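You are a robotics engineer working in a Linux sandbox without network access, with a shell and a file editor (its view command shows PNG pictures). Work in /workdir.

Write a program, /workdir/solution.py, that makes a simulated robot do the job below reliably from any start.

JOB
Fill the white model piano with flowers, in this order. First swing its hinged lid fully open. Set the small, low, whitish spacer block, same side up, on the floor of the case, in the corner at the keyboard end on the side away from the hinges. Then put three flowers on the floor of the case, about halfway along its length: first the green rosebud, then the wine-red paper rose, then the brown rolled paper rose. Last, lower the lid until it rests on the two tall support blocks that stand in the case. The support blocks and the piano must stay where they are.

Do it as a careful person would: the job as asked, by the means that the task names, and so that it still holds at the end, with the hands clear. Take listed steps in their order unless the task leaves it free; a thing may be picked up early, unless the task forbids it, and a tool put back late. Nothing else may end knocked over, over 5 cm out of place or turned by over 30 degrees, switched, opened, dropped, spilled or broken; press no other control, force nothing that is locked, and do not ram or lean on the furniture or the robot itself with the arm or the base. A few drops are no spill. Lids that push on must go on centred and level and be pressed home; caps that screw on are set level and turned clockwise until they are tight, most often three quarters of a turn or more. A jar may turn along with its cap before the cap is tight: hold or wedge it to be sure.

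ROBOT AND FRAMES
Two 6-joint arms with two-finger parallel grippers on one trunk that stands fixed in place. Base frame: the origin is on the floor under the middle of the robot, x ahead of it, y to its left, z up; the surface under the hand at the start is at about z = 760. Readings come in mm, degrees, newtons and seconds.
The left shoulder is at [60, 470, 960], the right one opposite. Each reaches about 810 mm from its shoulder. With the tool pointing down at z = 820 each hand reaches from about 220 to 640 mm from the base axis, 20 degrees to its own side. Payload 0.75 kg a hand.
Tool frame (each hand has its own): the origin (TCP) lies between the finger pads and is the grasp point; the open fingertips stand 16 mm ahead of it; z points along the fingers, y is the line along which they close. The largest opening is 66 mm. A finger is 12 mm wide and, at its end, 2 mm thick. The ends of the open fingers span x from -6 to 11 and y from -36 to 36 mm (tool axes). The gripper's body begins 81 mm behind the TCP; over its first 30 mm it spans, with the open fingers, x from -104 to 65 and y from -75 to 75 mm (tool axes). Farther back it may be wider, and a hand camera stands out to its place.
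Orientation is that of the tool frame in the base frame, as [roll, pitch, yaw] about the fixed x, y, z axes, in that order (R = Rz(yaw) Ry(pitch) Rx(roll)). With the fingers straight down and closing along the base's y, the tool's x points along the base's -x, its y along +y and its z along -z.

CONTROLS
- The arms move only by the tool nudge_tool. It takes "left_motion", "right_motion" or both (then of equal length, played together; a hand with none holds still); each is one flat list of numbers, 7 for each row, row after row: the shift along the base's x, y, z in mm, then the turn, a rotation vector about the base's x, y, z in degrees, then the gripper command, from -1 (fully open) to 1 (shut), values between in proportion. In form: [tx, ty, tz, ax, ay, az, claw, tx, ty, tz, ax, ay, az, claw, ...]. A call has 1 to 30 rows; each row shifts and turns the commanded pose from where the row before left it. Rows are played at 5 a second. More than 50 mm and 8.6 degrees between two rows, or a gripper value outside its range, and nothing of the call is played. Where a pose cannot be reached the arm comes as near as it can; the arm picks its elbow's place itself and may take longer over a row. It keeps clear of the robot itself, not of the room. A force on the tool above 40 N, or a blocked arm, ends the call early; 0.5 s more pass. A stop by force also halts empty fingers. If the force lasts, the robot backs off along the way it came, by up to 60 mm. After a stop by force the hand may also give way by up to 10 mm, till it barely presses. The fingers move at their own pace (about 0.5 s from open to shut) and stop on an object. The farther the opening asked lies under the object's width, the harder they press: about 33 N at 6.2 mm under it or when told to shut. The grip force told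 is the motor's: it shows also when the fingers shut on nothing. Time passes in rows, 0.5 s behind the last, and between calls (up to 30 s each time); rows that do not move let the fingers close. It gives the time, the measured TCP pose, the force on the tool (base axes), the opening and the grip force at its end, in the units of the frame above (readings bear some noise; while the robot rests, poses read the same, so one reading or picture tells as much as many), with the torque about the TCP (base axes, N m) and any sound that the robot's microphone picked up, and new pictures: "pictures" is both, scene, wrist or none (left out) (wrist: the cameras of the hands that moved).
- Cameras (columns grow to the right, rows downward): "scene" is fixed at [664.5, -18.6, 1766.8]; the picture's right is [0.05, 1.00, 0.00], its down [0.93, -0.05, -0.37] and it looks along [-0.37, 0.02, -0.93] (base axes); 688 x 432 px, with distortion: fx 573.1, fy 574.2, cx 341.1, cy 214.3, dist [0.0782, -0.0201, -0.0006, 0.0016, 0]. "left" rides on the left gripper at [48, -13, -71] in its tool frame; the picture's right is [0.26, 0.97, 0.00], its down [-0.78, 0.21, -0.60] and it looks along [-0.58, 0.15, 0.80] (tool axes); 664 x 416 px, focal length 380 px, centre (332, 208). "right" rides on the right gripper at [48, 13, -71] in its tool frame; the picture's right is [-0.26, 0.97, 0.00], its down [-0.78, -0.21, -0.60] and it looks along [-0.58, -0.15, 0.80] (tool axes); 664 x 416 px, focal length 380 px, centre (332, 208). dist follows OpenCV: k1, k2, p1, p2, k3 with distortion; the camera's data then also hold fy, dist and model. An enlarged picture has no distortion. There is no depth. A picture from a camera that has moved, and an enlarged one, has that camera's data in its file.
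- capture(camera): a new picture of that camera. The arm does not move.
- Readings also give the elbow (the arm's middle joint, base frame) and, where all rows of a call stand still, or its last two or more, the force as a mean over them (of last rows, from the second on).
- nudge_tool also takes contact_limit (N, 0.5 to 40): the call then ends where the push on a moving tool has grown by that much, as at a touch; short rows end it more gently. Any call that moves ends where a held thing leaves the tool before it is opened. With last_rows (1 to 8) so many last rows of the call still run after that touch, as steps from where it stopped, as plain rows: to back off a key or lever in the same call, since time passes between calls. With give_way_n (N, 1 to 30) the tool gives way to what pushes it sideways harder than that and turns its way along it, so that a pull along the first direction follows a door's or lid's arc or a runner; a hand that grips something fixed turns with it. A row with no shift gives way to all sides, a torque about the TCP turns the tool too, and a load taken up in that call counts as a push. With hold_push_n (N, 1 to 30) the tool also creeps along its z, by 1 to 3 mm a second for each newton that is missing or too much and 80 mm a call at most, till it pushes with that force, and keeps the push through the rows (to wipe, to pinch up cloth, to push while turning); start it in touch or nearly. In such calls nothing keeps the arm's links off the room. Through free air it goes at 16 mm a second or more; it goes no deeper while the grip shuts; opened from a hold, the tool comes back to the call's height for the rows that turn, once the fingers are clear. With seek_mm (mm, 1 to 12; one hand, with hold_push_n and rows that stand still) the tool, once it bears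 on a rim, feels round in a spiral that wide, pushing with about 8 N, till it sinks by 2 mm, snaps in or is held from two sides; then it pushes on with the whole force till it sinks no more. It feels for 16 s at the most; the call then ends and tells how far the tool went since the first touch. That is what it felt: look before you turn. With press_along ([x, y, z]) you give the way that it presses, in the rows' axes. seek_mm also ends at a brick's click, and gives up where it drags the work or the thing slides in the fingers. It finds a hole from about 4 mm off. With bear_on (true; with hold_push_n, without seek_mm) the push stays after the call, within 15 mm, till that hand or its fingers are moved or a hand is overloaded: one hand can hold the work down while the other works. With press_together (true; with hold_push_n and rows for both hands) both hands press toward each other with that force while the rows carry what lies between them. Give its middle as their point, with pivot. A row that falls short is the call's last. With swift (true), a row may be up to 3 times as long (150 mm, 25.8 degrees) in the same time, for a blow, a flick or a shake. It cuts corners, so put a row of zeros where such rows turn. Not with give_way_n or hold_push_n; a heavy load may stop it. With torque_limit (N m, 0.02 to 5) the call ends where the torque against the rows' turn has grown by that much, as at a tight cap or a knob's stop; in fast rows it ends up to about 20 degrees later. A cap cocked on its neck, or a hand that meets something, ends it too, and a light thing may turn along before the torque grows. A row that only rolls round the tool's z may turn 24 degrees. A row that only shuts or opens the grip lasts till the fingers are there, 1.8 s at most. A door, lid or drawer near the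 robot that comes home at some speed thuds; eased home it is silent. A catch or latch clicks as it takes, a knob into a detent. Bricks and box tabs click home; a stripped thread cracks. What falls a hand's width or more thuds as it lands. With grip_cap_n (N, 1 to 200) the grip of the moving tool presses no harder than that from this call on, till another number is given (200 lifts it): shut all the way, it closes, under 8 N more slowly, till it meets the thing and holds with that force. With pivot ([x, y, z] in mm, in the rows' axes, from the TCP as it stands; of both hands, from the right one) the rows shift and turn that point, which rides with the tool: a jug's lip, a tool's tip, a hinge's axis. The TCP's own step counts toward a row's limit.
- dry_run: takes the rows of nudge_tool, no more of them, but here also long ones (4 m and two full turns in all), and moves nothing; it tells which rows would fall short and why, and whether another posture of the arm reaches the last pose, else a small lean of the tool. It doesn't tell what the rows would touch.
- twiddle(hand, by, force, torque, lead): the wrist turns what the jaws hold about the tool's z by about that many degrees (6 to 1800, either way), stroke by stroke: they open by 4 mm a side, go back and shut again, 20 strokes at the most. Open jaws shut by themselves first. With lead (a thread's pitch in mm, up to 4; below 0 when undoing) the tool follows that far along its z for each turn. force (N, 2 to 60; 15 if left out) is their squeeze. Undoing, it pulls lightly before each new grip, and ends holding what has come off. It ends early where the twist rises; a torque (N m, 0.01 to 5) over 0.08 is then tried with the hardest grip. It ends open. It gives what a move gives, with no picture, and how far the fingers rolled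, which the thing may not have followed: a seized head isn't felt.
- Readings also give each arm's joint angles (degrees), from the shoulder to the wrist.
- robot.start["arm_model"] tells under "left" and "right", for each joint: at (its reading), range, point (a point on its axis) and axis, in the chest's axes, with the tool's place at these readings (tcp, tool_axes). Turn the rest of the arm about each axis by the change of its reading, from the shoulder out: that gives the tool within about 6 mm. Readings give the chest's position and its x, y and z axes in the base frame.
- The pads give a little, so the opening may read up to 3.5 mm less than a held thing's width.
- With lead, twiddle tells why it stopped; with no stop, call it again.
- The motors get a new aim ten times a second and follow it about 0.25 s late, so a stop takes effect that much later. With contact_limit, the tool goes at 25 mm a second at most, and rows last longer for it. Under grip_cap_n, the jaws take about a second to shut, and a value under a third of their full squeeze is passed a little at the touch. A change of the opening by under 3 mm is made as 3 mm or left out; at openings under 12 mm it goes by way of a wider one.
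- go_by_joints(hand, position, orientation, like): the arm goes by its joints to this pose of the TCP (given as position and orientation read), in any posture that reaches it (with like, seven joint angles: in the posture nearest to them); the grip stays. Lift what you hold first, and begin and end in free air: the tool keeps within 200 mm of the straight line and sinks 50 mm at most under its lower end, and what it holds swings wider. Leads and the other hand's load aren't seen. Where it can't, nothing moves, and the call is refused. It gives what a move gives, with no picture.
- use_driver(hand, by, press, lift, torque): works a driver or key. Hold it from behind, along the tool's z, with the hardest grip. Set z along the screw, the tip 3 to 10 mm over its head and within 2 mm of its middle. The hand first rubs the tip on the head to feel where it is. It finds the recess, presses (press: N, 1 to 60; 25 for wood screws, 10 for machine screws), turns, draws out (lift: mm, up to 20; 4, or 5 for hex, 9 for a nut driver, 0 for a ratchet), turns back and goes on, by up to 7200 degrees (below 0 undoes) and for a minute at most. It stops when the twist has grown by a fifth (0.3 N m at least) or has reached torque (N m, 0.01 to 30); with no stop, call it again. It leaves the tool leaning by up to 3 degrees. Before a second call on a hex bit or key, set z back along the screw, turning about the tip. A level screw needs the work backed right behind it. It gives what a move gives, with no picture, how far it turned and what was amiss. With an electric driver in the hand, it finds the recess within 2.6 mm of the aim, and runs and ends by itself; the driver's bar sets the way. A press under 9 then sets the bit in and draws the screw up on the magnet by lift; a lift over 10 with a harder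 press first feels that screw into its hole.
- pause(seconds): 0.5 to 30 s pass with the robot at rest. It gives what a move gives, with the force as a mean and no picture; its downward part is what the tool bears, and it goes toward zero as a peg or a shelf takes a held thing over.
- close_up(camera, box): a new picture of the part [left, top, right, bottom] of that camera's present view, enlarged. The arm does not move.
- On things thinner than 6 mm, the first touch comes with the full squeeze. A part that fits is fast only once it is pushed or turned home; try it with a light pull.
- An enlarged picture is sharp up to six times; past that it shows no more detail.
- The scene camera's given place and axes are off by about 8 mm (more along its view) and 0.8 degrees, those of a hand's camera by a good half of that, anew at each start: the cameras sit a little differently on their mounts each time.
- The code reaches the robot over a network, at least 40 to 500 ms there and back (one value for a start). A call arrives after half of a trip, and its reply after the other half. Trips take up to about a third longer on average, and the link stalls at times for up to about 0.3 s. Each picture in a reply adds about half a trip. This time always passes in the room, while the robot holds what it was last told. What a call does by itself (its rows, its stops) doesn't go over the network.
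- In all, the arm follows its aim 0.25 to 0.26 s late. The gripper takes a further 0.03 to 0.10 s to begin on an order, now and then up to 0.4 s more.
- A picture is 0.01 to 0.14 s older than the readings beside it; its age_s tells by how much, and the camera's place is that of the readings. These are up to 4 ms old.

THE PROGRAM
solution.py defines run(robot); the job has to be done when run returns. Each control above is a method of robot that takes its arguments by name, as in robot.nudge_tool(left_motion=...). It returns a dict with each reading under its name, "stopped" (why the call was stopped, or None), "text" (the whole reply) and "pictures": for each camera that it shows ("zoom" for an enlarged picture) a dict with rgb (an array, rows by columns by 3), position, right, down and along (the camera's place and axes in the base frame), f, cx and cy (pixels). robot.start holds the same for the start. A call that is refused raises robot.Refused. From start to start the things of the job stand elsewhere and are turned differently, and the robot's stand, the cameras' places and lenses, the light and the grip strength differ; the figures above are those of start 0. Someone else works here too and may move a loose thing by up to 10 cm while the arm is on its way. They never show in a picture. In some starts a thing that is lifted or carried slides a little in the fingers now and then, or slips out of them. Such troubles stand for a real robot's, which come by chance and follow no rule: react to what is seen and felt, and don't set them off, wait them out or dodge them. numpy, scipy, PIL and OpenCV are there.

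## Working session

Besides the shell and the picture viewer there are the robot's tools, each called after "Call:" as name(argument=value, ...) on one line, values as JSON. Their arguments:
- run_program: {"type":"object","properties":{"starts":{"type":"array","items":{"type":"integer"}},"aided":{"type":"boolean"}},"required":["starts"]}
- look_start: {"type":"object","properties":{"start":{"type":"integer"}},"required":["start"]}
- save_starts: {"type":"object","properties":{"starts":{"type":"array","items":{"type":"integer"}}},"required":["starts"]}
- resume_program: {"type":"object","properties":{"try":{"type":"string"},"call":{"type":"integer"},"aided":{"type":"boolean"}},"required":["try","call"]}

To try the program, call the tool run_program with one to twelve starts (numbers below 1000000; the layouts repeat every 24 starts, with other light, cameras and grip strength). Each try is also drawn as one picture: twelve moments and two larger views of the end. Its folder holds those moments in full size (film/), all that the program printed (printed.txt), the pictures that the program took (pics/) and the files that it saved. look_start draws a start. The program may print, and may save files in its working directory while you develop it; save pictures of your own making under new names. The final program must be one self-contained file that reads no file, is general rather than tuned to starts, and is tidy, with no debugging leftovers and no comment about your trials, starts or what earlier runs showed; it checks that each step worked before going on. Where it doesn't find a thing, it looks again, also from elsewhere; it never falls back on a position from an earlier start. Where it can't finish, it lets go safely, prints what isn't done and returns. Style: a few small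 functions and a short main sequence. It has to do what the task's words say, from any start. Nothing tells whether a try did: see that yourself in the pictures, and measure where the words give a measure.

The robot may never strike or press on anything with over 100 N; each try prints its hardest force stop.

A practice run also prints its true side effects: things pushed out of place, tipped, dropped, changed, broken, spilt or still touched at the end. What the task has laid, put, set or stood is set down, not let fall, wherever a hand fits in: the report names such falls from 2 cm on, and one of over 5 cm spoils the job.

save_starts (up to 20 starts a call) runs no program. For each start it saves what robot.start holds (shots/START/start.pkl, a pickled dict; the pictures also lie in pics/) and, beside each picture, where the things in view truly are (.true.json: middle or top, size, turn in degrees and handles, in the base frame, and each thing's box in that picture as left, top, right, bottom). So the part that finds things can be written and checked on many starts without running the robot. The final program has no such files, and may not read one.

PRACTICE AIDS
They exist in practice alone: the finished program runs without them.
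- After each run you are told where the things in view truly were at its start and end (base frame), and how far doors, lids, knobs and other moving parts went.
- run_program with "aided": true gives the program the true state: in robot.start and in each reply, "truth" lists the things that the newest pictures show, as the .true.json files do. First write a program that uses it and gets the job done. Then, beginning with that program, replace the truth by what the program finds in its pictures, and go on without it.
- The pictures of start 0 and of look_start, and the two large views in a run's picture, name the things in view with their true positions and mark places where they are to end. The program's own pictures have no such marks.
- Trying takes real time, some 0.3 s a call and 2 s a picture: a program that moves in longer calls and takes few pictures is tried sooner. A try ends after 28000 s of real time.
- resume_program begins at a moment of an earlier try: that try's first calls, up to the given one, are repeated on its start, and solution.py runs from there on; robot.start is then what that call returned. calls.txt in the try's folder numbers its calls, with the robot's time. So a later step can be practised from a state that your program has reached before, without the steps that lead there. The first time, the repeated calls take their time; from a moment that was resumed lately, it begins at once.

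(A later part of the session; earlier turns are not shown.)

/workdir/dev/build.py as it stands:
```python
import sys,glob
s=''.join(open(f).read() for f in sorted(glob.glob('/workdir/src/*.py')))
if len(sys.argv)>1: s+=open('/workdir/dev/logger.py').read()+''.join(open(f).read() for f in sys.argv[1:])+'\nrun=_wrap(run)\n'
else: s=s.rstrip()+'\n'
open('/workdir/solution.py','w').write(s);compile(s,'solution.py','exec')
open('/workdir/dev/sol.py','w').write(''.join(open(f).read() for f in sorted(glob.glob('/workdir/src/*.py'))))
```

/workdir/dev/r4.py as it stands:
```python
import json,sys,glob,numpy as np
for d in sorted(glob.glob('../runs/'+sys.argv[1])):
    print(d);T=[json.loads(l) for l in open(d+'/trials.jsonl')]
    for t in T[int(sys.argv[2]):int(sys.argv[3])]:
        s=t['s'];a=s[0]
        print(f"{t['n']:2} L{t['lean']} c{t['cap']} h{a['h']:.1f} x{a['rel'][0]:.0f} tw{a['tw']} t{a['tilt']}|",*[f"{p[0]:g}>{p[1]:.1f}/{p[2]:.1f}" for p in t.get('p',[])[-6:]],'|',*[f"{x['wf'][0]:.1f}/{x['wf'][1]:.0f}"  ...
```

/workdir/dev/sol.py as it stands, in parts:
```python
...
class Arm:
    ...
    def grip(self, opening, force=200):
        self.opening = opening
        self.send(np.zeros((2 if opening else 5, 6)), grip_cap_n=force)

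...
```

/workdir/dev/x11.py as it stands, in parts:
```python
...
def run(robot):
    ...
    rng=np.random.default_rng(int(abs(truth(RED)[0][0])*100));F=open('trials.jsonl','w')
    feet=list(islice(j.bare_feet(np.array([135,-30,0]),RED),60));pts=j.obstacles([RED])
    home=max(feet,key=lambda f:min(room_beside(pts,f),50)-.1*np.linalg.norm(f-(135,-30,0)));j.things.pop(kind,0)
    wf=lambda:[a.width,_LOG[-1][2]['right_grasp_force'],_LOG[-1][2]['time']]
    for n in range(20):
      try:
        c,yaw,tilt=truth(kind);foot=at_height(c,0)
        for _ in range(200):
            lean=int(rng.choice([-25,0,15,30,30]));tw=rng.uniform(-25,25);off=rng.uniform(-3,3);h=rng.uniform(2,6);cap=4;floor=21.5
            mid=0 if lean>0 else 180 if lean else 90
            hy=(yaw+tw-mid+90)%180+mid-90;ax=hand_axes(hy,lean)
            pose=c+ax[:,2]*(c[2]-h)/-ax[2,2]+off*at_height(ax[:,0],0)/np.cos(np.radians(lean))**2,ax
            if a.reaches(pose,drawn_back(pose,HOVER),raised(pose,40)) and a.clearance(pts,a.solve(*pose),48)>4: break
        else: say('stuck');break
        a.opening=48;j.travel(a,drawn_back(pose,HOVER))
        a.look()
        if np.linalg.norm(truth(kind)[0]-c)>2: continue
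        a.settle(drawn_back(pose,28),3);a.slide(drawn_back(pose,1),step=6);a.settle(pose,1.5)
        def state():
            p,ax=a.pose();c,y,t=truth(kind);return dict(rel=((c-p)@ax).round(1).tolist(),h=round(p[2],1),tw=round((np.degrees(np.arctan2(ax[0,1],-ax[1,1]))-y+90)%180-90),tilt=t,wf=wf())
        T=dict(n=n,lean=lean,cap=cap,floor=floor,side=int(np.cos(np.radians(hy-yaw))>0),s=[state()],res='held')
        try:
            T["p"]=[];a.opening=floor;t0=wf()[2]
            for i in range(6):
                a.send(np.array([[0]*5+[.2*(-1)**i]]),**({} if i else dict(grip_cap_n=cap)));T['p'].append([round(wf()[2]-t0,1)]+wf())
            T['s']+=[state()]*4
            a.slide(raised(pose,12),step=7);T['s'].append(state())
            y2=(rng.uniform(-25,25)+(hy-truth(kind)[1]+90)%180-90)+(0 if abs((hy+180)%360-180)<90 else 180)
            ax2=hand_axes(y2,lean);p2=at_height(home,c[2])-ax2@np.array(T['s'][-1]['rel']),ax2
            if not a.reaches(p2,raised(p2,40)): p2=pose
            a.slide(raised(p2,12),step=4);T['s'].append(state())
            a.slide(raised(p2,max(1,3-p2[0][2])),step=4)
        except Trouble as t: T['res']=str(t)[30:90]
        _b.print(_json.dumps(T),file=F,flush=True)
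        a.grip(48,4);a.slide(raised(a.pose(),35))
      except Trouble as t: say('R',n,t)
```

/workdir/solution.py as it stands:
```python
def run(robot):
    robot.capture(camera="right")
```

```bash
cd /workdir/dev && ls ../runs/026_start37; sed -n '/^def run/,$p' x10.py | cut -c1-200 | tail -22; for f in ../runs/026_start37/*.txt ../runs/026_start37/*.jsonl; do echo $f $(wc -l < $f); done; cat r5.py | head -20
```

```text
calls.txt
film
film.png
log.pkl
out.txt
pics
printed.txt
solution.py
trials.jsonl
    a.opening=g.opening;j.travel(a,drawn_back(g.pose,HOVER));a.look();a.settle(drawn_back(g.pose,28),2.5);a.slide(drawn_back(g.pose,1),step=6);a.settle(g.pose,1.3)
    a.grip(0,10);a.grip(0,10);W=a.width;say('W',W)
    say(robot.dry_run(right_motion=[0]*6+[1]).keys(),robot.capture(camera='right').keys())
    a.grip(0,200);say('full',a.width,_LOG[-1][2]['right_grasp_force'])
    def order(op,n,**k):
        out=[];t0=_LOG[-1][2]['time']
        for i in range(n):
            r=robot.nudge_tool(right_motion=[0]*5+[.3*(-1)**i,1-2*op/66],**k) if i==0 or i==n-1 and n%2==0 else robot.pause(seconds=.5)
            out.append([round(r['time']-t0,1),r['right_width'],r['right_grasp_force']])
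        return out
    for n in range(12):
        for name in('cap1','cap4','cap6','cap12','pos','poscap','pos+cap','cap4near'):
            w0=W+rng.uniform(4,12);u=rng.uniform(-1,3)
            try:
                a.grip(40);a.grip(W+rng.uniform(1,2.5) if name=='cap4near' else w0);w0=a.width
                if name[0]=='c': r=order(0,6,grip_cap_n=int(name[3:].replace('near','')))
                elif name=='pos': r=order(W-u,4)
                elif name=='poscap': r=order(W-u,6,grip_cap_n=4)
                else: r=order(W+.2,2)+order(0,4,grip_cap_n=4)
                _b.print(_json.dumps([name,w0,round(W-u,1),r]),file=F,flush=True)
            except Trouble as t: say(name,t)
    a.grip(40);a.slide(raised(a.pose(),35))
../runs/026_start37/calls.txt 776
../runs/026_start37/out.txt 17
../runs/026_start37/printed.txt 0
../runs/026_start37/trials.jsonl 96
import json,sys,glob
T=[json.loads(l) for l in open(glob.glob('../runs/'+sys.argv[1])[0]+'/trials.jsonl')]
print([x[0] for x in T[0][3]])
for n,w0,u,r in sorted(T,key=lambda t:(t[0],t[2] if t[0] in('pos','poscap') else t[1])):
    print(n,w0,u if n in('pos','poscap') else '','|',*[f'{w}/{f:.0f}' for i,(t,w,f) in enumerate(r) if i==0 or w!=r[i-1][1]])
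```

```bash
cd /workdir/dev && python3 r5.py 026_start37 | grep -v "^cap6\|^cap12\|^cap4 " | cut -c1-100
```

```text
[1.4, 2.6, 3.7, 4.8, 5.9, 6.8]
cap1 32.2  | 28.3/1
cap1 34.1  | 28.3/3
cap1 35.0  | 28.3/1
cap1 35.3  | 28.3/1
cap1 36.0  | 27.8/3 28.3/4
cap1 36.2  | 27.8/12 28.3/4
cap1 37.2  | 27.8/13 28.3/4
cap1 37.2  | 27.8/12 28.3/4
cap1 37.2  | 27.8/12 28.3/3
cap1 37.2  | 27.8/3 28.3/4
cap1 40.3  | 30.2/0 28.3/3
cap1 40.3  | 28.3/4
cap4near 29.0  | 28.3/3
cap4near 29.3  | 28.3/4
cap4near 29.3  | 27.8/3 28.3/4
cap4near 30.0  | 28.1/6
cap4near 30.2  | 28.1/6
cap4near 30.2  | 28.1/6
cap4near 30.2  | 28.1/6
cap4near 30.2  | 28.1/7
cap4near 30.2  | 28.1/6
cap4near 30.2  | 28.1/6
cap4near 30.2  | 28.1/6
cap4near 30.2  | 28.1/6
pos 37.0 25.1 | 27.8/13 27.6/13
pos 36.0 25.7 | 27.8/10
pos 39.8 26.3 | 28.1/6
pos 37.0 26.6 | 27.8/7 28.1/7
pos 36.0 27.3 | 28.3/4
pos 36.0 27.7 | 27.4/31
pos 33.8 27.7 | 27.4/31
pos 39.8 27.7 | 27.4/31
pos 37.0 27.8 | 27.4/31
pos 31.9 27.8 | 27.4/31
pos 33.8 28.5 | 28.8/0
pos 36.0 28.7 | 28.8/0
pos+cap 33.4  | 28.6/1 28.3/4
pos+cap 33.4  | 27.6/31 27.4/30 28.1/5
pos+cap 34.3  | 28.3/0
pos+cap 34.3  | 28.3/1 28.6/1 28.3/3
pos+cap 36.2  | 28.6/1 28.3/4
pos+cap 36.2  | 28.6/1 28.3/3
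pos+cap 36.2  | 28.3/1
pos+cap 36.5  | 27.4/30 28.1/6
pos+cap 37.2  | 28.3/1 28.6/1 28.3/4
pos+cap 37.2  | 28.3/0
pos+cap 37.2  | 28.3/1
pos+cap 40.3  | 28.3/1
poscap 39.6 25.3 | 28.3/4
poscap 33.8 25.7 | 28.1/3 28.3/4
poscap 33.8 25.7 | 28.3/5
poscap 32.4 26.2 | 28.3/4
poscap 37.0 26.6 | 28.3/4
poscap 37.0 26.7 | 28.3/4
poscap 37.4 26.8 | 28.3/3
poscap 37.4 27.0 | 28.3/2
poscap 34.3 27.5 | 28.3/3
poscap 34.1 28.2 | 28.3/5
poscap 35.3 28.3 | 28.3/1
poscap 35.5 28.4 | 28.6/0
```

```bash
cd /workdir/dev
python3 - <<'E'
import json,glob
for d in sorted(glob.glob('../runs/027*')):
    print(d)
    for l in open(d+'/trials.jsonl'):
        t=json.loads(l)
        print(t['n'],'c',t['cap'],*[f"{p[0]:g}>{p[1]:.1f}/{p[2]:.1f}" for p in t['p'][-4:]],'|',*[f"{x['wf'][0]:.1f}/{x['wf'][1]:.1f}" for x in t['s'][2:]],'' if t['res']=='held' else t['res'][20:40])
E
```

```text
../runs/027_start37
0 c 0 26>26.6/0.1 25>25.0/0.8 24>24.2/1.4 23>23.3/7.9 |  hand): the held thi
1 c 0 27>25.9/0.1 26>25.0/0.3 25>24.5/1.6 24>22.8/3.3 | 22.1/1.1 25.2/0.1 24.5/0.4 24.5/0.0 24.5/0.7 
2 c 0 23>23.5/1.9 22>22.8/2.0 21>22.6/2.4 20>19.7/7.2 |  hand): the held thi
3 c 0 26>25.2/0.1 25>25.2/0.1 24>23.5/1.3 23>23.5/3.5 |  hand): the held thi
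4 c 0 22>21.4/1.7 21>20.6/1.2 20>20.4/1.1 19>19.4/7.3 |  hand): the held thi
5 c 0 25>25.2/0.8 24>23.8/0.7 23>22.8/1.6 22>21.6/3.1 | 21.6/0.9 21.6/0.9 21.6/0.9 21.6/1.0 21.6/1.1 
6 c 0 21>20.6/0.8 20>19.9/1.7 19>19.4/2.2 18>18.2/2.9 |  hand): the held thi
7 c 0 20>20.2/1.6 19>19.7/2.1 18>18.5/2.2 17>17.0/8.5 |  hand): the held thi
8 c 0 23>23.0/0.1 22>22.1/0.0 21>20.4/1.4 20>18.5/3.0 | 21.1/0.1 21.1/0.0 21.1/0.0 21.1/0.0 21.1/0.2 
9 c 0 18>18.0/0.0 17>17.5/1.9 16>17.3/0.3 15>16.6/2.5 |  hand): the held thi
10 c 4 18>18.2/0.0 17>17.3/0.0 16>16.6/0.0 15>14.9/1.1 | 10.3/11.4 7.7/17.8 7.7/18.2 7.7/18.2 7.7/18.4 
11 c 4 18>16.8/0.0 17>17.5/0.1 16>16.8/0.1 15>14.6/0.1 | 11.5/2.5 7.2/23.1 7.2/22.9 7.2/23.3 7.2/23.1 
12 c 4 18>17.3/0.0 17>17.3/0.1 16>15.4/0.1 15>14.4/0.1 | 10.3/2.4 10.1/2.8 10.1/3.2 10.1/2.8 10.1/2.2 
13 c 4 18>19.0/0.0 17>15.8/0.0 16>14.9/0.0 15>13.9/0.0 | 10.8/3.5 10.8/2.4 10.8/2.5 10.6/2.9 10.8/3.0 
14 c 4 18>18.0/0.1 17>17.0/0.0 16>14.9/0.0 15>15.1/0.1 | 12.0/2.5 7.7/18.4 7.7/18.1 7.7/18.5 7.7/18.1 
15 c 4 18>19.7/0.1 17>16.8/0.1 16>14.6/0.0 15>14.6/0.1 | 11.5/2.6 7.2/21.2 7.2/21.2 7.2/21.2 7.2/20.9 
16 c 4 18>18.5/0.1 17>16.3/0.0 16>15.4/0.1 15>15.4/0.0 | 9.1/19.0 7.7/15.0 7.7/15.0 7.7/14.5 7.7/14.9 
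17 c 4 18>16.8/0.1 17>16.8/0.1 16>14.9/0.0 15>13.9/0.1 | 7.9/16.1 7.7/14.8 7.7/15.5 7.7/15.3 7.7/14.9 
18 c 4 18>16.8/0.1 17>16.8/0.1 16>15.8/0.1 15>13.9/0.1 | 10.8/2.9 7.4/30.5 8.6/4.7 8.9/4.9 8.9/5.8 
19 c 4 18>18.0/0.1 17>15.8/0.1 16>16.1/0.1 15>13.9/0.2 | 7.2/25.0 7.0/25.1 7.0/25.2 7.2/25.7 7.2/25.1 
20 c 4 18>18.2/0.0 17>17.3/0.1 16>15.1/0.1 15>15.1/0.0 | 7.2/14.3 7.2/14.0 7.2/14.0 7.2/13.8 7.2/14.4 
21 c 4 18>16.8/0.0 17>15.8/0.0 16>14.9/0.1 15>13.9/0.0 | 10.8/3.4 7.4/26.6 7.0/24.1 7.0/23.4 7.0/24.5 
22 c 4 18>19.7/0.1 17>16.6/0.0 16>17.5/0.2 15>14.6/0.1 | 9.8/10.8 6.7/25.1 6.7/25.4 6.7/24.8 6.7/24.6 
23 c 4 18>17.0/0.1 17>17.0/0.1 16>14.9/0.0 15>13.9/0.0 | 10.8/2.9 6.7/24.7 6.7/24.5 8.6/4.1 
24 c 4 18>17.8/0.2 17>15.8/0.0 16>16.6/0.2 15>15.6/0.0 | 7.2/12.4 7.2/12.3 7.2/12.5 7.2/12.5 7.2/12.6 
25 c 4 18>17.5/0.0 17>16.6/0.0 16>17.5/0.0 15>14.4/0.1 | 11.5/2.8 7.0/23.6 7.0/24.1 7.0/23.9 7.0/23.5 
26 c 4 18>16.8/0.1 17>16.8/0.0 16>14.9/0.0 15>15.4/0.2 | 7.4/13.8 7.4/13.6 7.4/13.7 7.4/14.1 7.2/13.4 
27 c 4 18>17.3/0.1 17>16.3/0.0 16>15.4/0.1 15>15.4/0.0 | 7.4/15.0 7.4/15.3 7.4/14.4 7.4/15.1 7.4/15.4 
28 c 4 18>18.2/0.0 17>16.3/0.1 16>15.4/0.1 15>14.4/0.0 | 11.0/2.3 6.7/24.8 6.7/25.1 6.7/24.8 6.7/24.2 
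29 c 4 18>17.3/0.0 17>16.3/0.0 16>16.1/0.0 15>14.2/0.0 | 7.4/14.3 7.4/13.9 7.4/13.9 7.4/13.6 7.4/13.8 
../runs/027_start41
0 c 0 27>26.9/0.1 26>25.2/0.8 25>23.8/4.0 | 26.2/0.2 26.2/0.0 26.2/0.0 26.2/0.0 
1 c 0 27>27.2/0.0 26>25.5/0.9 25>23.8/2.1 24>23.1/4.2 | 25.2/0.0 25.2/0.0 25.2/0.1 25.2/0.0 
2 c 0 24>23.8/0.5 23>23.1/2.2 22>21.8/0.9 21>20.1/5.1 | 22.1/0.1 22.1/0.1 22.1/0.0 22.1/0.1 
3 c 0 27>26.9/2.1 26>26.2/1.2 25>25.5/6.3 |  hand): the held thi
4 c 0 26>27.2/2.3 25>24.5/1.0 24>25.2/1.8 23>23.5/10.4 | 23.5/1.3 23.5/1.6 23.5/1.8  hand): the held thi
5 c 0 27>26.2/0.1 26>25.2/0.1 25>25.2/0.0 24>23.8/2.7 | 23.1/0.3 23.1/0.4 23.1/0.5 23.1/0.3 
6 c 0 20>19.4/2.0 19>19.4/0.0 18>16.3/2.0 17>16.7/8.5 |  hand): the held thi
7 c 0 21>20.4/0.0 20>20.4/0.1 19>19.4/0.9 18>13.6/15.5 | 17.7/0.7 18.0/0.5 17.7/0.1 17.7/0.0 
../runs/027_start42
0 c 0 22>24.0/2.0 21>21.1/0.7 20>20.9/1.8 19>20.6/3.5 |  hand): the held thi
1 c 0 25>24.5/0.0 24>24.0/0.0 23>22.4/1.3 22>20.1/21.8 | 21.9/7.0 22.3/0.9 22.3/0.7 22.3/0.4 22.1/0.1 
2 c 0 21>20.7/1.0 20>20.6/2.4 19>20.4/2.1 18>19.0/2.8 |  hand): the held thi
3 c 0 22>21.9/1.9 21>20.6/1.3 20>21.1/1.9 19>20.1/3.3 | 19.4/2.3 19.4/2.2 19.4/1.9 19.4/1.8 19.4/2.2 
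4 c 0 23>22.4/0.1 22>23.0/0.1 21>20.6/1.6 20>20.4/5.9 |  hand): the held thi
5 c 0 21>21.1/1.1 20>20.6/1.9 19>19.6/2.0 18>18.5/7.7 |  hand): the held thi
6 c 0 19>18.4/0.0 18>18.9/0.1 17>17.0/0.7 16>16.0/3.1 |  hand): the held thi
7 c 0 23>23.6/0.1 22>23.6/0.2 21>20.6/0.7 20>19.9/11.0 |  hand): the held thi
8 c 0 24>25.7/0.1 23>24.7/0.1 22>21.6/0.4 21>17.7/17.0 | 21.2/0.9 21.2/0.3 21.2/0.0 21.2/0.4 21.2/0.2 
9 c 0 24>25.7/0.0 23>24.7/0.2 22>21.2/0.8 21>19.7/3.0 | 22.3/0.2 21.2/0.8 21.2/0.2 21.2/0.6 21.2/0.0 
10 c 4 23>22.6/0.1 22>21.2/1.1 21>20.4/0.6 20>20.1/5.3 | 15.3/3.8 15.5/3.7 15.5/3.5 15.5/4.0 15.5/4.0 
11 c 4 22>22.6/0.1 21>22.6/0.2 20>20.6/2.1 19>18.5/6.8 | 17.9/2.1 17.9/2.2 17.9/2.0 17.9/2.0 17.9/1.5 
12 c 4 23>23.0/0.0 22>21.9/0.0 21>20.7/1.7 20>20.1/3.1 | 16.5/2.9 16.7/3.0 16.7/2.8 16.7/2.8 16.7/3.0 
13 c 4 24>25.8/0.1 23>21.9/0.4 22>22.1/0.1 21>19.7/2.8 | 16.7/3.0 16.7/3.0 16.7/3.0 16.7/3.1 16.7/2.9 
14 c 4 23>22.4/0.3 22>23.5/0.0 21>21.2/1.0 20>20.1/3.0 | 16.0/3.9 16.0/4.5 16.0/4.6 16.0/4.1 16.0/4.1 
15 c 4 18>19.2/2.1 17>17.3/0.2 16>15.8/0.6 15>15.6/3.0 | 13.6/2.9 13.6/2.9 13.6/3.1 13.6/2.4 13.6/3.2 
16 c 4 18>18.5/0.1 17>16.7/0.8 16>16.2/1.3 15>15.6/2.0 | 11.6/4.6 11.6/4.6 11.6/4.6 11.6/4.1 11.6/4.2 
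17 c 4 20>19.0/0.0 19>18.0/0.1 18>18.0/0.1 17>16.5/5.4 | 14.3/2.4 14.3/2.7 14.3/2.4 14.3/2.2 14.3/2.4 
18 c 4 18>17.2/0.2 17>16.7/1.5 16>17.7/0.1 15>15.3/2.1 | 13.8/2.1 13.8/2.0 13.8/1.9 13.8/1.8 13.8/1.5 
19 c 4 18>18.0/0.0 17>17.3/0.0 16>16.2/0.1 15>13.9/4.4 | 11.7/3.1 11.9/3.7 11.9/2.8 11.9/3.3 11.9/3.4 
20 c 4 18>17.7/1.3 17>18.5/0.0 16>15.6/0.9 15>16.0/2.6 | 14.1/3.0 13.9/2.9 13.9/2.8 13.9/2.3 13.9/2.7 
21 c 4 19>18.2/0.7 18>17.7/1.4 17>18.5/0.1 16>17.3/2.8 | 14.6/1.9 14.6/1.7 14.6/1.5 14.6/1.9 14.6/1.8 
22 c 4 19>19.4/0.1 18>17.9/1.1 17>18.5/0.0 16>16.7/2.7 | 13.9/3.1 13.9/2.4 13.9/3.0 13.9/3.1 13.9/3.1 
23 c 4 19>18.2/0.7 18>17.7/1.3 17>16.8/0.4 16>16.7/2.9 | 13.8/2.5 13.8/2.5 13.8/2.0 13.9/2.2 13.9/2.6 
24 c 4 18>17.7/1.0 17>18.5/0.0 16>16.0/1.0 15>16.0/3.4 | 13.6/2.8 13.6/2.8 13.6/3.2 13.6/2.9 13.6/3.0 
25 c 4 19>19.7/0.0 18>18.0/0.5 17>16.7/1.5 16>15.0/23.3 | 12.8/4.5 12.8/3.6 12.8/4.0 12.8/4.3 12.8/3.6 
26 c 4 18>17.9/0.1 17>17.3/0.4 16>16.2/2.3 15>15.5/9.1 | 12.8/3.3 12.8/2.6 12.8/2.3 12.6/1.7 12.6/2.0 
27 c 4 19>20.7/0.1 18>18.9/0.1 17>17.0/1.3 16>15.6/5.4 | 11.1/3.6 11.9/4.5 11.9/4.4 11.9/4.8 11.9/4.2 
28 c 4 18>19.7/0.0 17>17.0/1.1 16>16.0/1.2 15>16.0/2.8 | 12.8/3.2 12.9/3.3 12.9/3.7 12.9/3.6 12.9/3.1 
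29 c 4 18>18.4/0.1 17>17.3/0.1 16>15.6/0.6 15>16.5/0.1 | 13.4/2.6 8.8/17.9 7.1/13.3 6.6/11.7 6.6/11.9 
```

```bash
cd /workdir/dev && python3 - <<'E'
import json,glob,numpy as np
for d in sorted(glob.glob('../runs/030*')):
    T=[json.loads(l) for l in open(d+'/trials.jsonl')]
    print(d[8:],*[f"{t['p'][-1][1]:.0f}/{np.mean([p[2] for p in t['p'][-2:]]):.1f}(t{t['s'][0]['tw']},h{t['s'][0]['h']:.0f})" for t in T],'peak',max(p[2] for t in T for p in t['p']))
E
```

```text
030_start29 20/0.1(t13,h4) 18/3.5(t-7,h4) 21/0.6(t-15,h6) 20/1.9(t-7,h5) 18/3.2(t-20,h4) 15/3.5(t3,h7) 21/0.7(t-5,h4) 20/0.7(t20,h6) 20/1.1(t-4,h6) 16/3.0(t5,h6) 18/2.2(t9,h6) 20/0.6(t-18,h4) 17/3.0(t13,h6) 18/2.3(t-10,h6) 19/0.9(t-3,h6) 16/3.5(t7,h4) 15/3.5(t6,h7) 15/3.4(t23,h6) 16/2.1(t7,h6) peak 10.3
030_start37 21/2.0(t13,h7) 26/0.7(t12,h4) 22/2.2(t-24,h4) 19/3.8(t-20,h4) 19/3.2(t-22,h6) 20/2.9(t-15,h4) 23/1.2(t-6,h4) 20/2.0(t-21,h7) 22/1.4(t-21,h5) 23/1.0(t-15,h5) 19/2.6(t-24,h5) 20/2.4(t-15,h4) 23/0.9(t-4,h4) 20/1.6(t-9,h7) 19/2.8(t-20,h5) 22/1.0(t-23,h6) 19/3.3(t-10,h7) 18/6.2(t-17,h7) 20/2.4(t-8,h3) 23/0.7(t-4,h4) peak 9.2
030_start41 24/1.1(t16,h7) 24/0.8(t25,h6) 20/3.6(t22,h4) 22/2.6(t22,h4) 22/1.9(t23,h4) 26/0.2(t24,h5) 21/2.8(t22,h5) 21/2.5(t23,h7) 21/2.2(t22,h4) 25/1.1(t24,h4) peak 9.5
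030_start42 21/3.0(t-18,h3) 24/0.9(t-25,h5) 22/2.0(t-23,h4) 20/3.2(t-20,h5) 21/2.8(t-23,h4) 22/1.8(t-12,h6) 25/1.1(t-21,h4) 20/3.4(t-24,h4) 24/0.9(t-7,h8) 23/1.1(t-25,h6) 19/3.1(t-22,h6) 22/2.0(t-19,h5) 21/2.5(t-23,h4) 21/2.4(t-1,h8) 22/2.3(t-2,h6) 22/2.5(t17,h3) 20/3.6(t-7,h6) 23/0.8(t18,h6) 21/2.0(t-4,h8) 21/1.6(t11,h7) peak 9.7
```

```bash
cd /workdir/dev
grep -n "nudge\|grip(" x9.py | cut -c1-200; python3 - <<'E'
import json,glob
for d in sorted(glob.glob('../runs/025*')):
    print(d)
    for l in list(open(d+'/trials.jsonl'))[:7]:
        t=json.loads(l)
        print(t['n'],*[f"{p[0]:g}>{p[1]:.1f}/{p[2]:.1f}" for p in t['p'][-5:]],'|',*[f"{x['wf'][0]:.1f}/{x['wf'][1]:.1f}" for x in t['s'][2:3]])
E
```

```text
35:                r=robot.nudge_tool(right_motion=[0]*6+[1-2*(op+6)/66]+[0]*6+[1-2*op/66],grip_cap_n=4);a.read(r);a.opening=op;T['p'].append([op]+wf())
50:        a.grip(48,4);a.slide(raised(a.pose(),35))
../runs/025_start37
0 22>21.8/0.4 21>21.1/0.3 20>20.6/1.5 19>19.2/0.4 18>16.3/3.1 | 16.3/1.5
1 22>21.6/0.2 21>21.1/1.0 20>20.4/1.3 19>19.2/2.3 18>18.0/3.0 |
2 20>19.7/0.3 19>19.0/0.9 18>18.2/1.3 17>17.3/0.0 16>15.6/0.0 | 15.6/1.1
3 21>20.6/0.2 20>19.7/0.0 19>18.7/0.7 18>16.3/2.1 17>15.4/2.6 | 15.4/1.5
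4 24>24.5/0.0 23>23.3/0.0 22>22.3/0.4 21>21.4/0.3 20>18.0/3.9 | 19.9/0.4
5 20>19.7/0.1 19>19.2/0.9 18>18.2/0.1 17>16.8/0.1 16>16.1/1.2 | 15.8/0.5
6 20>19.9/0.1 19>19.0/0.1 18>18.0/0.0 17>16.8/0.0 16>16.3/0.1 | 16.3/0.0
../runs/025_start41
0 28>28.2/0.3 27>26.9/1.1 26>25.8/1.3 25>24.8/3.5 |
1 20>20.4/0.0 19>19.4/0.0 18>18.4/0.1 17>17.3/0.1 16>16.0/0.0 | 16.0/0.1
2 20>20.4/0.0 19>19.4/0.1 18>18.4/0.0 17>17.3/0.0 16>16.3/0.0 | 16.3/0.1
3 25>25.2/0.1 24>24.1/0.6 23>24.1/0.0 22>22.1/0.0 21>20.1/3.6 | 19.4/1.2
../runs/025_start42
0 27>26.9/0.4 26>26.2/1.2 25>25.2/0.0 24>23.1/1.4 23>22.8/3.6 |
1 28>28.2/0.1 27>27.2/0.1 26>26.4/0.1 25>21.4/16.5 | 24.8/1.0
2 21>20.9/0.3 20>20.1/1.0 19>18.0/1.6 18>17.3/2.0 17>16.8/2.6 | 16.8/2.3
3 26>25.8/0.1 25>25.2/0.8 24>24.5/0.4 23>23.0/1.4 22>21.8/3.2 |
4 28>28.2/0.1 27>27.4/0.1 26>26.2/0.5 25>25.3/0.3 24>23.6/2.8 |
5 25>25.2/0.0 24>24.0/0.6 23>21.9/1.6 22>21.6/1.8 21>20.7/2.9 | 20.7/1.8
6 26>25.7/0.1 25>25.2/0.0 24>22.3/1.7 23>21.4/1.9 22>19.4/19.9 | 22.1/0.4
```

```bash
cd /workdir/dev
python3 r4.py 030_start37 8 20 | cut -c1-130; python3 r4.py 030_start42 0 8 | cut -c1-130
```

```text
../runs/030_start37
 8 L0 c1 h4.9 x-1 tw-21 t0| 1.3>32.6/0.0 2.1>24.0/0.7 3.5>21.6/1.4 4.3>21.6/0.8 5.1>21.6/1.4 6>21.6/1.3 | 21.6/1 21.6/1 |x-2 
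 9 L0 c1 h5.0 x-1 tw-15 t0| 0.8>37.7/0.1 1.6>25.7/0.0 2.5>23.0/1.4 3.3>22.8/0.7 4.1>22.8/1.1 5>22.8/0.8 | 22.8/1 22.8/1 |x-1 
10 L30 c1 h5.3 x2 tw-24 t0| 0.9>36.0/0.2 1.7>24.0/0.5 3.3>18.0/8.0 4.2>18.7/2.6 5>18.7/2.6 5.8>18.7/2.6 | 18.7/3 18.7/3 |x3 
11 L0 c1 h3.7 x-2 tw-15 t0| 0.9>38.9/0.1 1.7>25.9/0.1 2.5>24.0/0.4 3.9>20.2/3.6 4.8>19.9/2.6 5.6>19.9/2.1 | 19.9/2 19.9/2 |x-2 
12 L0 c1 h3.8 x-1 tw-4 t0| 0.8>37.9/0.1 1.6>25.9/0.1 2.5>23.3/0.7 3.3>23.3/0.5 4.1>23.3/0.7 5>23.3/1.2 | 23.3/1 23.3/1 |x-1 LOST
13 L30 c1 h7.1 x3 tw-9 t0| 1.9>23.5/0.9 3.3>20.4/8.5 4.2>20.4/1.7 5.1>20.4/1.0 5.9>20.4/1.8 6.7>20.4/1.5 | 20.4/2 20.4/1 |x3 
14 L15 c1 h5.0 x2 tw-20 t0| 1.4>32.4/0.1 2.2>23.8/1.1 3.6>19.7/0.9 4.4>19.4/2.4 5.3>19.4/2.9 6.1>19.4/2.6 | 19.4/3 19.4/2 |x2 
15 L0 c1 h5.8 x2 tw-23 t0| 1.3>32.4/0.0 2.2>24.0/2.0 3.5>21.6/0.7 4.3>21.6/1.3 5.2>21.6/0.8 6>21.6/1.1 | 21.6/1 21.6/1 |x2 
16 L0 c1 h6.7 x-2 tw-10 t0| 1.3>32.4/0.1 2.2>24.0/1.5 3.5>19.7/8.0 4.8>19.0/2.9 5.7>19.0/3.1 6.5>19.0/3.5 | 19.0/4 19.0/3 |x-1 
17 L30 c1 h7.0 x1 tw-17 t0| 1.4>31.9/0.0 2.2>23.5/1.9 3>23.0/0.6 3.9>23.0/0.0 5.4>17.5/9.1 6.3>18.2/3.3 | 18.2/3 18.2/3 |x0 
18 L15 c1 h2.9 x1 tw-8 t0| 0.8>38.4/0.1 1.6>26.4/0.1 2.5>23.8/0.7 3.8>19.7/1.6 4.7>19.9/2.1 5.5>19.9/2.6 | 19.9/3 19.9/2 |x2 
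19 L15 c1 h4.2 x-2 tw-4 t0| 1.3>31.9/0.0 2.2>23.5/1.7 3>23.0/0.6 3.8>23.0/0.9 4.7>23.0/0.6 5.5>23.0/0.8 | 23.0/1 23.0/0 |x-2 
../runs/030_start42
 0 L0 c1 h3.2 x3 tw-18 t0| 1.4>32.0/0.1 2.2>26.4/0.8 3.1>26.2/0.5 4.4>20.7/5.3 5.3>20.7/2.8 6.2>20.7/3.1 | 20.7/3 20.7/3 |x2 
 1 L30 c1 h5.3 x2 tw-25 t0| 1.4>28.7/0.0 2.3>24.1/0.8 3.2>24.0/1.1 4.1>24.0/1.0 5>24.0/0.7 5.8>24.0/1.1 | 24.0/1 24.0/1 |x2 
 2 L30 c1 h3.6 x-1 tw-23 t0| 2.1>26.7/2.3 3.6>22.4/6.0 4.9>22.1/1.6 5.8>21.9/2.0 6.7>21.9/2.3 7.5>21.9/1.8 | 21.9/2 21.9/2 |x-2 
 3 L-25 c1 h5.2 x-4 tw-20 t0| 1.4>32.0/0.1 3>20.7/8.0 4.4>19.6/2.9 5.3>19.6/3.5 6.1>19.6/3.4 7>19.6/3.0 | 19.6/3 19.6/3 |x-4 
 4 L-25 c1 h4.1 x-1 tw-23 t0| 1.7>26.4/1.7 3.2>23.0/0.6 4.7>20.9/2.6 5.6>20.9/2.9 6.4>20.9/3.1 7.3>20.9/2.5 | 20.9/2 20.9/2 |x-1 
 5 L-25 c1 h6.0 x2 tw-12 t0| 1>35.9/0.1 1.8>27.0/0.6 3.3>22.8/3.0 4.2>22.3/1.4 5>22.3/1.8 5.9>22.3/1.7 | 22.3/2 22.3/2 |x4 
 6 L-25 c1 h4.2 x-2 tw-21 t0| 0.9>38.4/0.1 1.8>26.4/5.5 2.6>24.7/1.2 3.5>24.7/0.4 4.3>24.7/1.2 5.2>24.7/1.0 | 24.7/1 24.7/1 |x-2 
 7 L30 c1 h4.0 x1 tw-24 t0| 0.9>37.6/0.1 1.7>26.5/2.6 2.8>25.0/8.8 4.3>19.6/7.9 5.2>19.7/3.6 6.2>20.1/3.2 | 20.1/3 20.1/3 |x-0 
```

```bash
cd /workdir/dev && sed -e 's/cap=4;floor=21.5/cap=1;floor=0/; s/tw=rng.uniform(-25,25)/tw=90+rng.uniform(-20,20)/; s/,48)>4/,56)>4/; s/a.opening=48/a.opening=56/; s/a.grip(48,4)/a.grip(56,4)/; s/if not a.reaches(p2,raised(p2,40)): p2=pose/if not a.reaches(p2,raised(p2,40)) or abs(a.solve(*p2)[5]-a.joints[5])>2: p2=pose/' x11.py > x13.py && cd .. && python3 dev/build.py dev/x13.py && grep -c "90+rng" solution.py
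```

```text
1
```

Call:
run_program(starts=[37,29,42], aided=true)

```text
start 37: the program ran to its end; ended at 34 s after 20 calls; force stops 0; side effects: none; picture: runs/036_start37/film.png
truly, at the start (base frame, mm): piano lid middle [499.0, -68.0, 873.0], turned to 11.9 degrees (shut 12.0, open 96.0); low spacer block middle [434.0, -204.0, 768.0], turned -72.0 degrees; piano case front corner top [415.0, -68.0, 835.0], turned -135.0 degrees; green rosebud middle [330.0, -89.0, 773.0], turned 175.0 degrees; piano case top [513.0, -57.0, 835.0], turned -135.0 degrees; wine-red paper rose middle [380.0, -134.0, 774.0], turned 150.0 degrees; rolled paper rose middle [484.0, 109.0, 768.0], turned -99.0 degrees; tall support block middle [530.0, -124.0, 853.0], turned -135.0 degrees; model piano middle [488.0, -78.0, 808.0], turned -135.0 degrees
truly, at the end (base frame, mm): piano lid middle [499.0, -68.0, 873.0], turned to 11.9 degrees (shut 12.0, open 96.0); low spacer block middle [434.0, -204.0, 768.0], turned -72.0 degrees; green rosebud middle [330.0, -89.0, 773.0], turned 175.0 degrees; piano case top [513.0, -57.0, 835.0], turned -135.0 degrees; wine-red paper rose middle [380.0, -134.0, 774.0], turned 150.0 degrees; rolled paper rose middle [484.0, 109.0, 768.0], turned -99.0 degrees; model piano middle [488.0, -78.0, 808.0], turned -135.0 degrees; sanding block middle [530.0, -361.0, 775.0], turned -45.0 degrees; wooden craft stick middle [682.0, -110.0, 761.0], turned -49.0 degrees; art brush middle [682.0, -407.0, 765.0], turned -45.0 degrees; large wooden heart middle [741.0, -261.0, 761.0], turned -130.0 degrees; sponge middle [647.0, -484.0, 776.0]; art brush middle [701.0, -387.0, 765.0], turned -45.0 degrees; art brush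 middle [721.0, -368.0, 765.0], turned -45.0 degrees
truly, parts that move: piano lid turns from 12 (shut) to 96 (open) degrees: 11.9 at the start, 11.9 to 11.9 on the way, 11.9 at the end

start 29: the program ran to its end; ended at 181 s after 98 calls; force stops 0; side effects: none; picture: runs/036_start29/film.png
truly, at the start (base frame, mm): piano lid middle [534.0, -33.0, 873.0], turned to 11.9 degrees (shut 12.0, open 96.0); low spacer block middle [485.0, -165.0, 768.0], turned 101.0 degrees; piano case front corner top [450.0, -32.0, 835.0], turned -135.0 degrees; green rosebud middle [368.0, -47.0, 773.0], turned 15.0 degrees; piano case top [549.0, -22.0, 835.0], turned -135.0 degrees; wine-red paper rose middle [441.0, -124.0, 774.0], turned 103.0 degrees; rolled paper rose middle [578.0, 168.0, 768.0], turned 41.0 degrees; tall support block middle [480.0, -3.0, 853.0], turned -135.0 degrees; tall support block middle [566.0, -88.0, 853.0], turned -135.0 degrees; model piano middle [523.0, -42.0, 808.0], turned -135.0 degrees
truly, at the end (base frame, mm): piano lid middle [534.0, -33.0, 873.0], turned to 11.9 degrees (shut 12.0, open 96.0); low spacer block middle [485.0, -165.0, 768.0], turned 101.0 degrees; piano case front corner top [450.0, -32.0, 835.0], turned -135.0 degrees; green rosebud middle [368.0, -47.0, 773.0], turned 15.0 degrees; piano case top [549.0, -22.0, 835.0], turned -135.0 degrees; wine-red paper rose middle [411.0, -112.0, 774.0], turned 151.0 degrees; rolled paper rose middle [578.0, 168.0, 768.0], turned 41.0 degrees; tall support block middle [480.0, -3.0, 853.0], turned -135.0 degrees; model piano middle [523.0, -42.0, 808.0], turned -135.0 degrees; sanding block middle [566.0, -325.0, 775.0], turned -45.0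 degrees; wooden craft stick middle [718.0, -74.0, 761.0], turned -49.0 degrees; large wooden heart middle [777.0, -225.0, 761.0], turned -130.0 degrees; art brush middle [717.0, -372.0, 765.0], turned -45.0 degrees; art brush middle [737.0, -352.0, 765.0], turned -45.0 degrees; art brush middle [757.0, -332.0, 765.0], turned -45.0 degrees; sponge middle [682.0, -449.0, 776.0]
truly, parts that move: piano lid turns from 12 (shut) to 96 (open) degrees: 11.9 at the start, 11.9 to 11.9 on the way, 11.9 at the end

start 42: the program ran to its end; ended at 261 s after 148 calls; force stops 0; side effects: none; picture: runs/036_start42/film.png
truly, at the start (base frame, mm): piano lid middle [499.0, -68.0, 873.0], turned to 11.9 degrees (shut 12.0, open 96.0); low spacer block middle [444.0, -185.0, 768.0], turned 27.0 degrees; green rosebud middle [311.0, -24.0, 773.0], turned -125.0 degrees; piano case top [513.0, -57.0, 835.0], turned -135.0 degrees; wine-red paper rose middle [359.0, -154.0, 774.0], turned 131.0 degrees; rolled paper rose middle [503.0, 159.0, 768.0], turned -149.0 degrees; tall support block middle [445.0, -38.0, 853.0], turned -135.0 degrees; tall support block middle [530.0, -124.0, 853.0], turned -135.0 degrees; model piano middle [488.0, -78.0, 808.0], turned -135.0 degrees
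truly, at the end (base frame, mm): piano lid middle [489.0, -51.0, 873.0], turned to 11.9 degrees (shut 12.0, open 96.0); low spacer block middle [444.0, -185.0, 768.0], turned 27.0 degrees; piano case front corner top [407.0, -31.0, 835.0], turned -148.0 degrees; green rosebud middle [311.0, -24.0, 773.0], turned -125.0 degrees; piano case top [505.0, -42.0, 835.0], turned -148.0 degrees; wine-red paper rose middle [351.0, -123.0, 774.0], turned 136.0 degrees; rolled paper rose middle [503.0, 159.0, 768.0], turned -149.0 degrees; tall support block middle [442.0, -9.0, 853.0], turned -148.0 degrees; model piano middle [476.0, -57.0, 808.0], turned -148.0 degrees; sanding block middle [530.0, -361.0, 775.0], turned -45.0 degrees; wooden craft stick middle [682.0, -109.0, 761.0], turned -49.0 degrees; large wooden heart middle [741.0, -261.0, 761.0], turned -130.0 degrees
truly, parts that move: piano lid turns from 12 (shut) to 96 (open) degrees: 11.9 at the start, 11.9 to 12.8 on the way, 11.9 at the end
```

```bash
cd /workdir/dev && cat > r7.py <<'E'
import json,glob,sys,numpy as np
for d in sorted(glob.glob('../runs/'+sys.argv[1])):
    T=[json.loads(l) for l in open(d+'/trials.jsonl')];print(d[8:])
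    for t in T:
        a,b=t['s'][0],t['s'][-1]
        print(f"L{t['lean']} t{a['tw']%180} h{a['h']:.0f} x{a['rel'][0]:.0f} s{t['side']}: {min([p[1] for p in t['p']]or[0]):.0f}/{t['p'][-1][2] if t['p'] else 0:.0f} t{t['s'][min(1,len(t['s'])-1)]['tw']%180} >{b['wf'][0]:.0f} T{b['tilt']}",'' if t['res']=='held' else 'LOST',end='; ')
    print()
E
python3 r7.py '036*'
```

```text
036_start29
L30 t82 h6 x-2 s1: 34/0 t80 >34 T0 ; L30 t97 h8 x-2 s0: 30/2 t97 >30 T0 ; L-25 t76 h4 x2 s0: 27/1 t59 >27 T1 ; L30 t76 h3 x1 s1: 28/1 t68 >28 T3 ; 
036_start37

036_start42
L30 t90 h7 x-0 s0: 33/1 t89 >33 T0 ; L30 t109 h6 x2 s1: 32/1 t115 >32 T0 LOST; L-25 t73 h4 x2 s0: 26/1 t53 >26 T0 ; L-25 t101 h5 x-1 s0: 30/2 t101 >30 T1 ; L-25 t103 h8 x-2 s0: 28/4 t104 >29 T1 ; L30 t110 h4 x-1 s1: 24/2 t140 >24 T0 ; L30 t108 h5 x-3 s1: 26/1 t108 >56 T0 LOST; L-25 t73 h5 x0 s0: 22/3 t58 >22 T1 ; 
```

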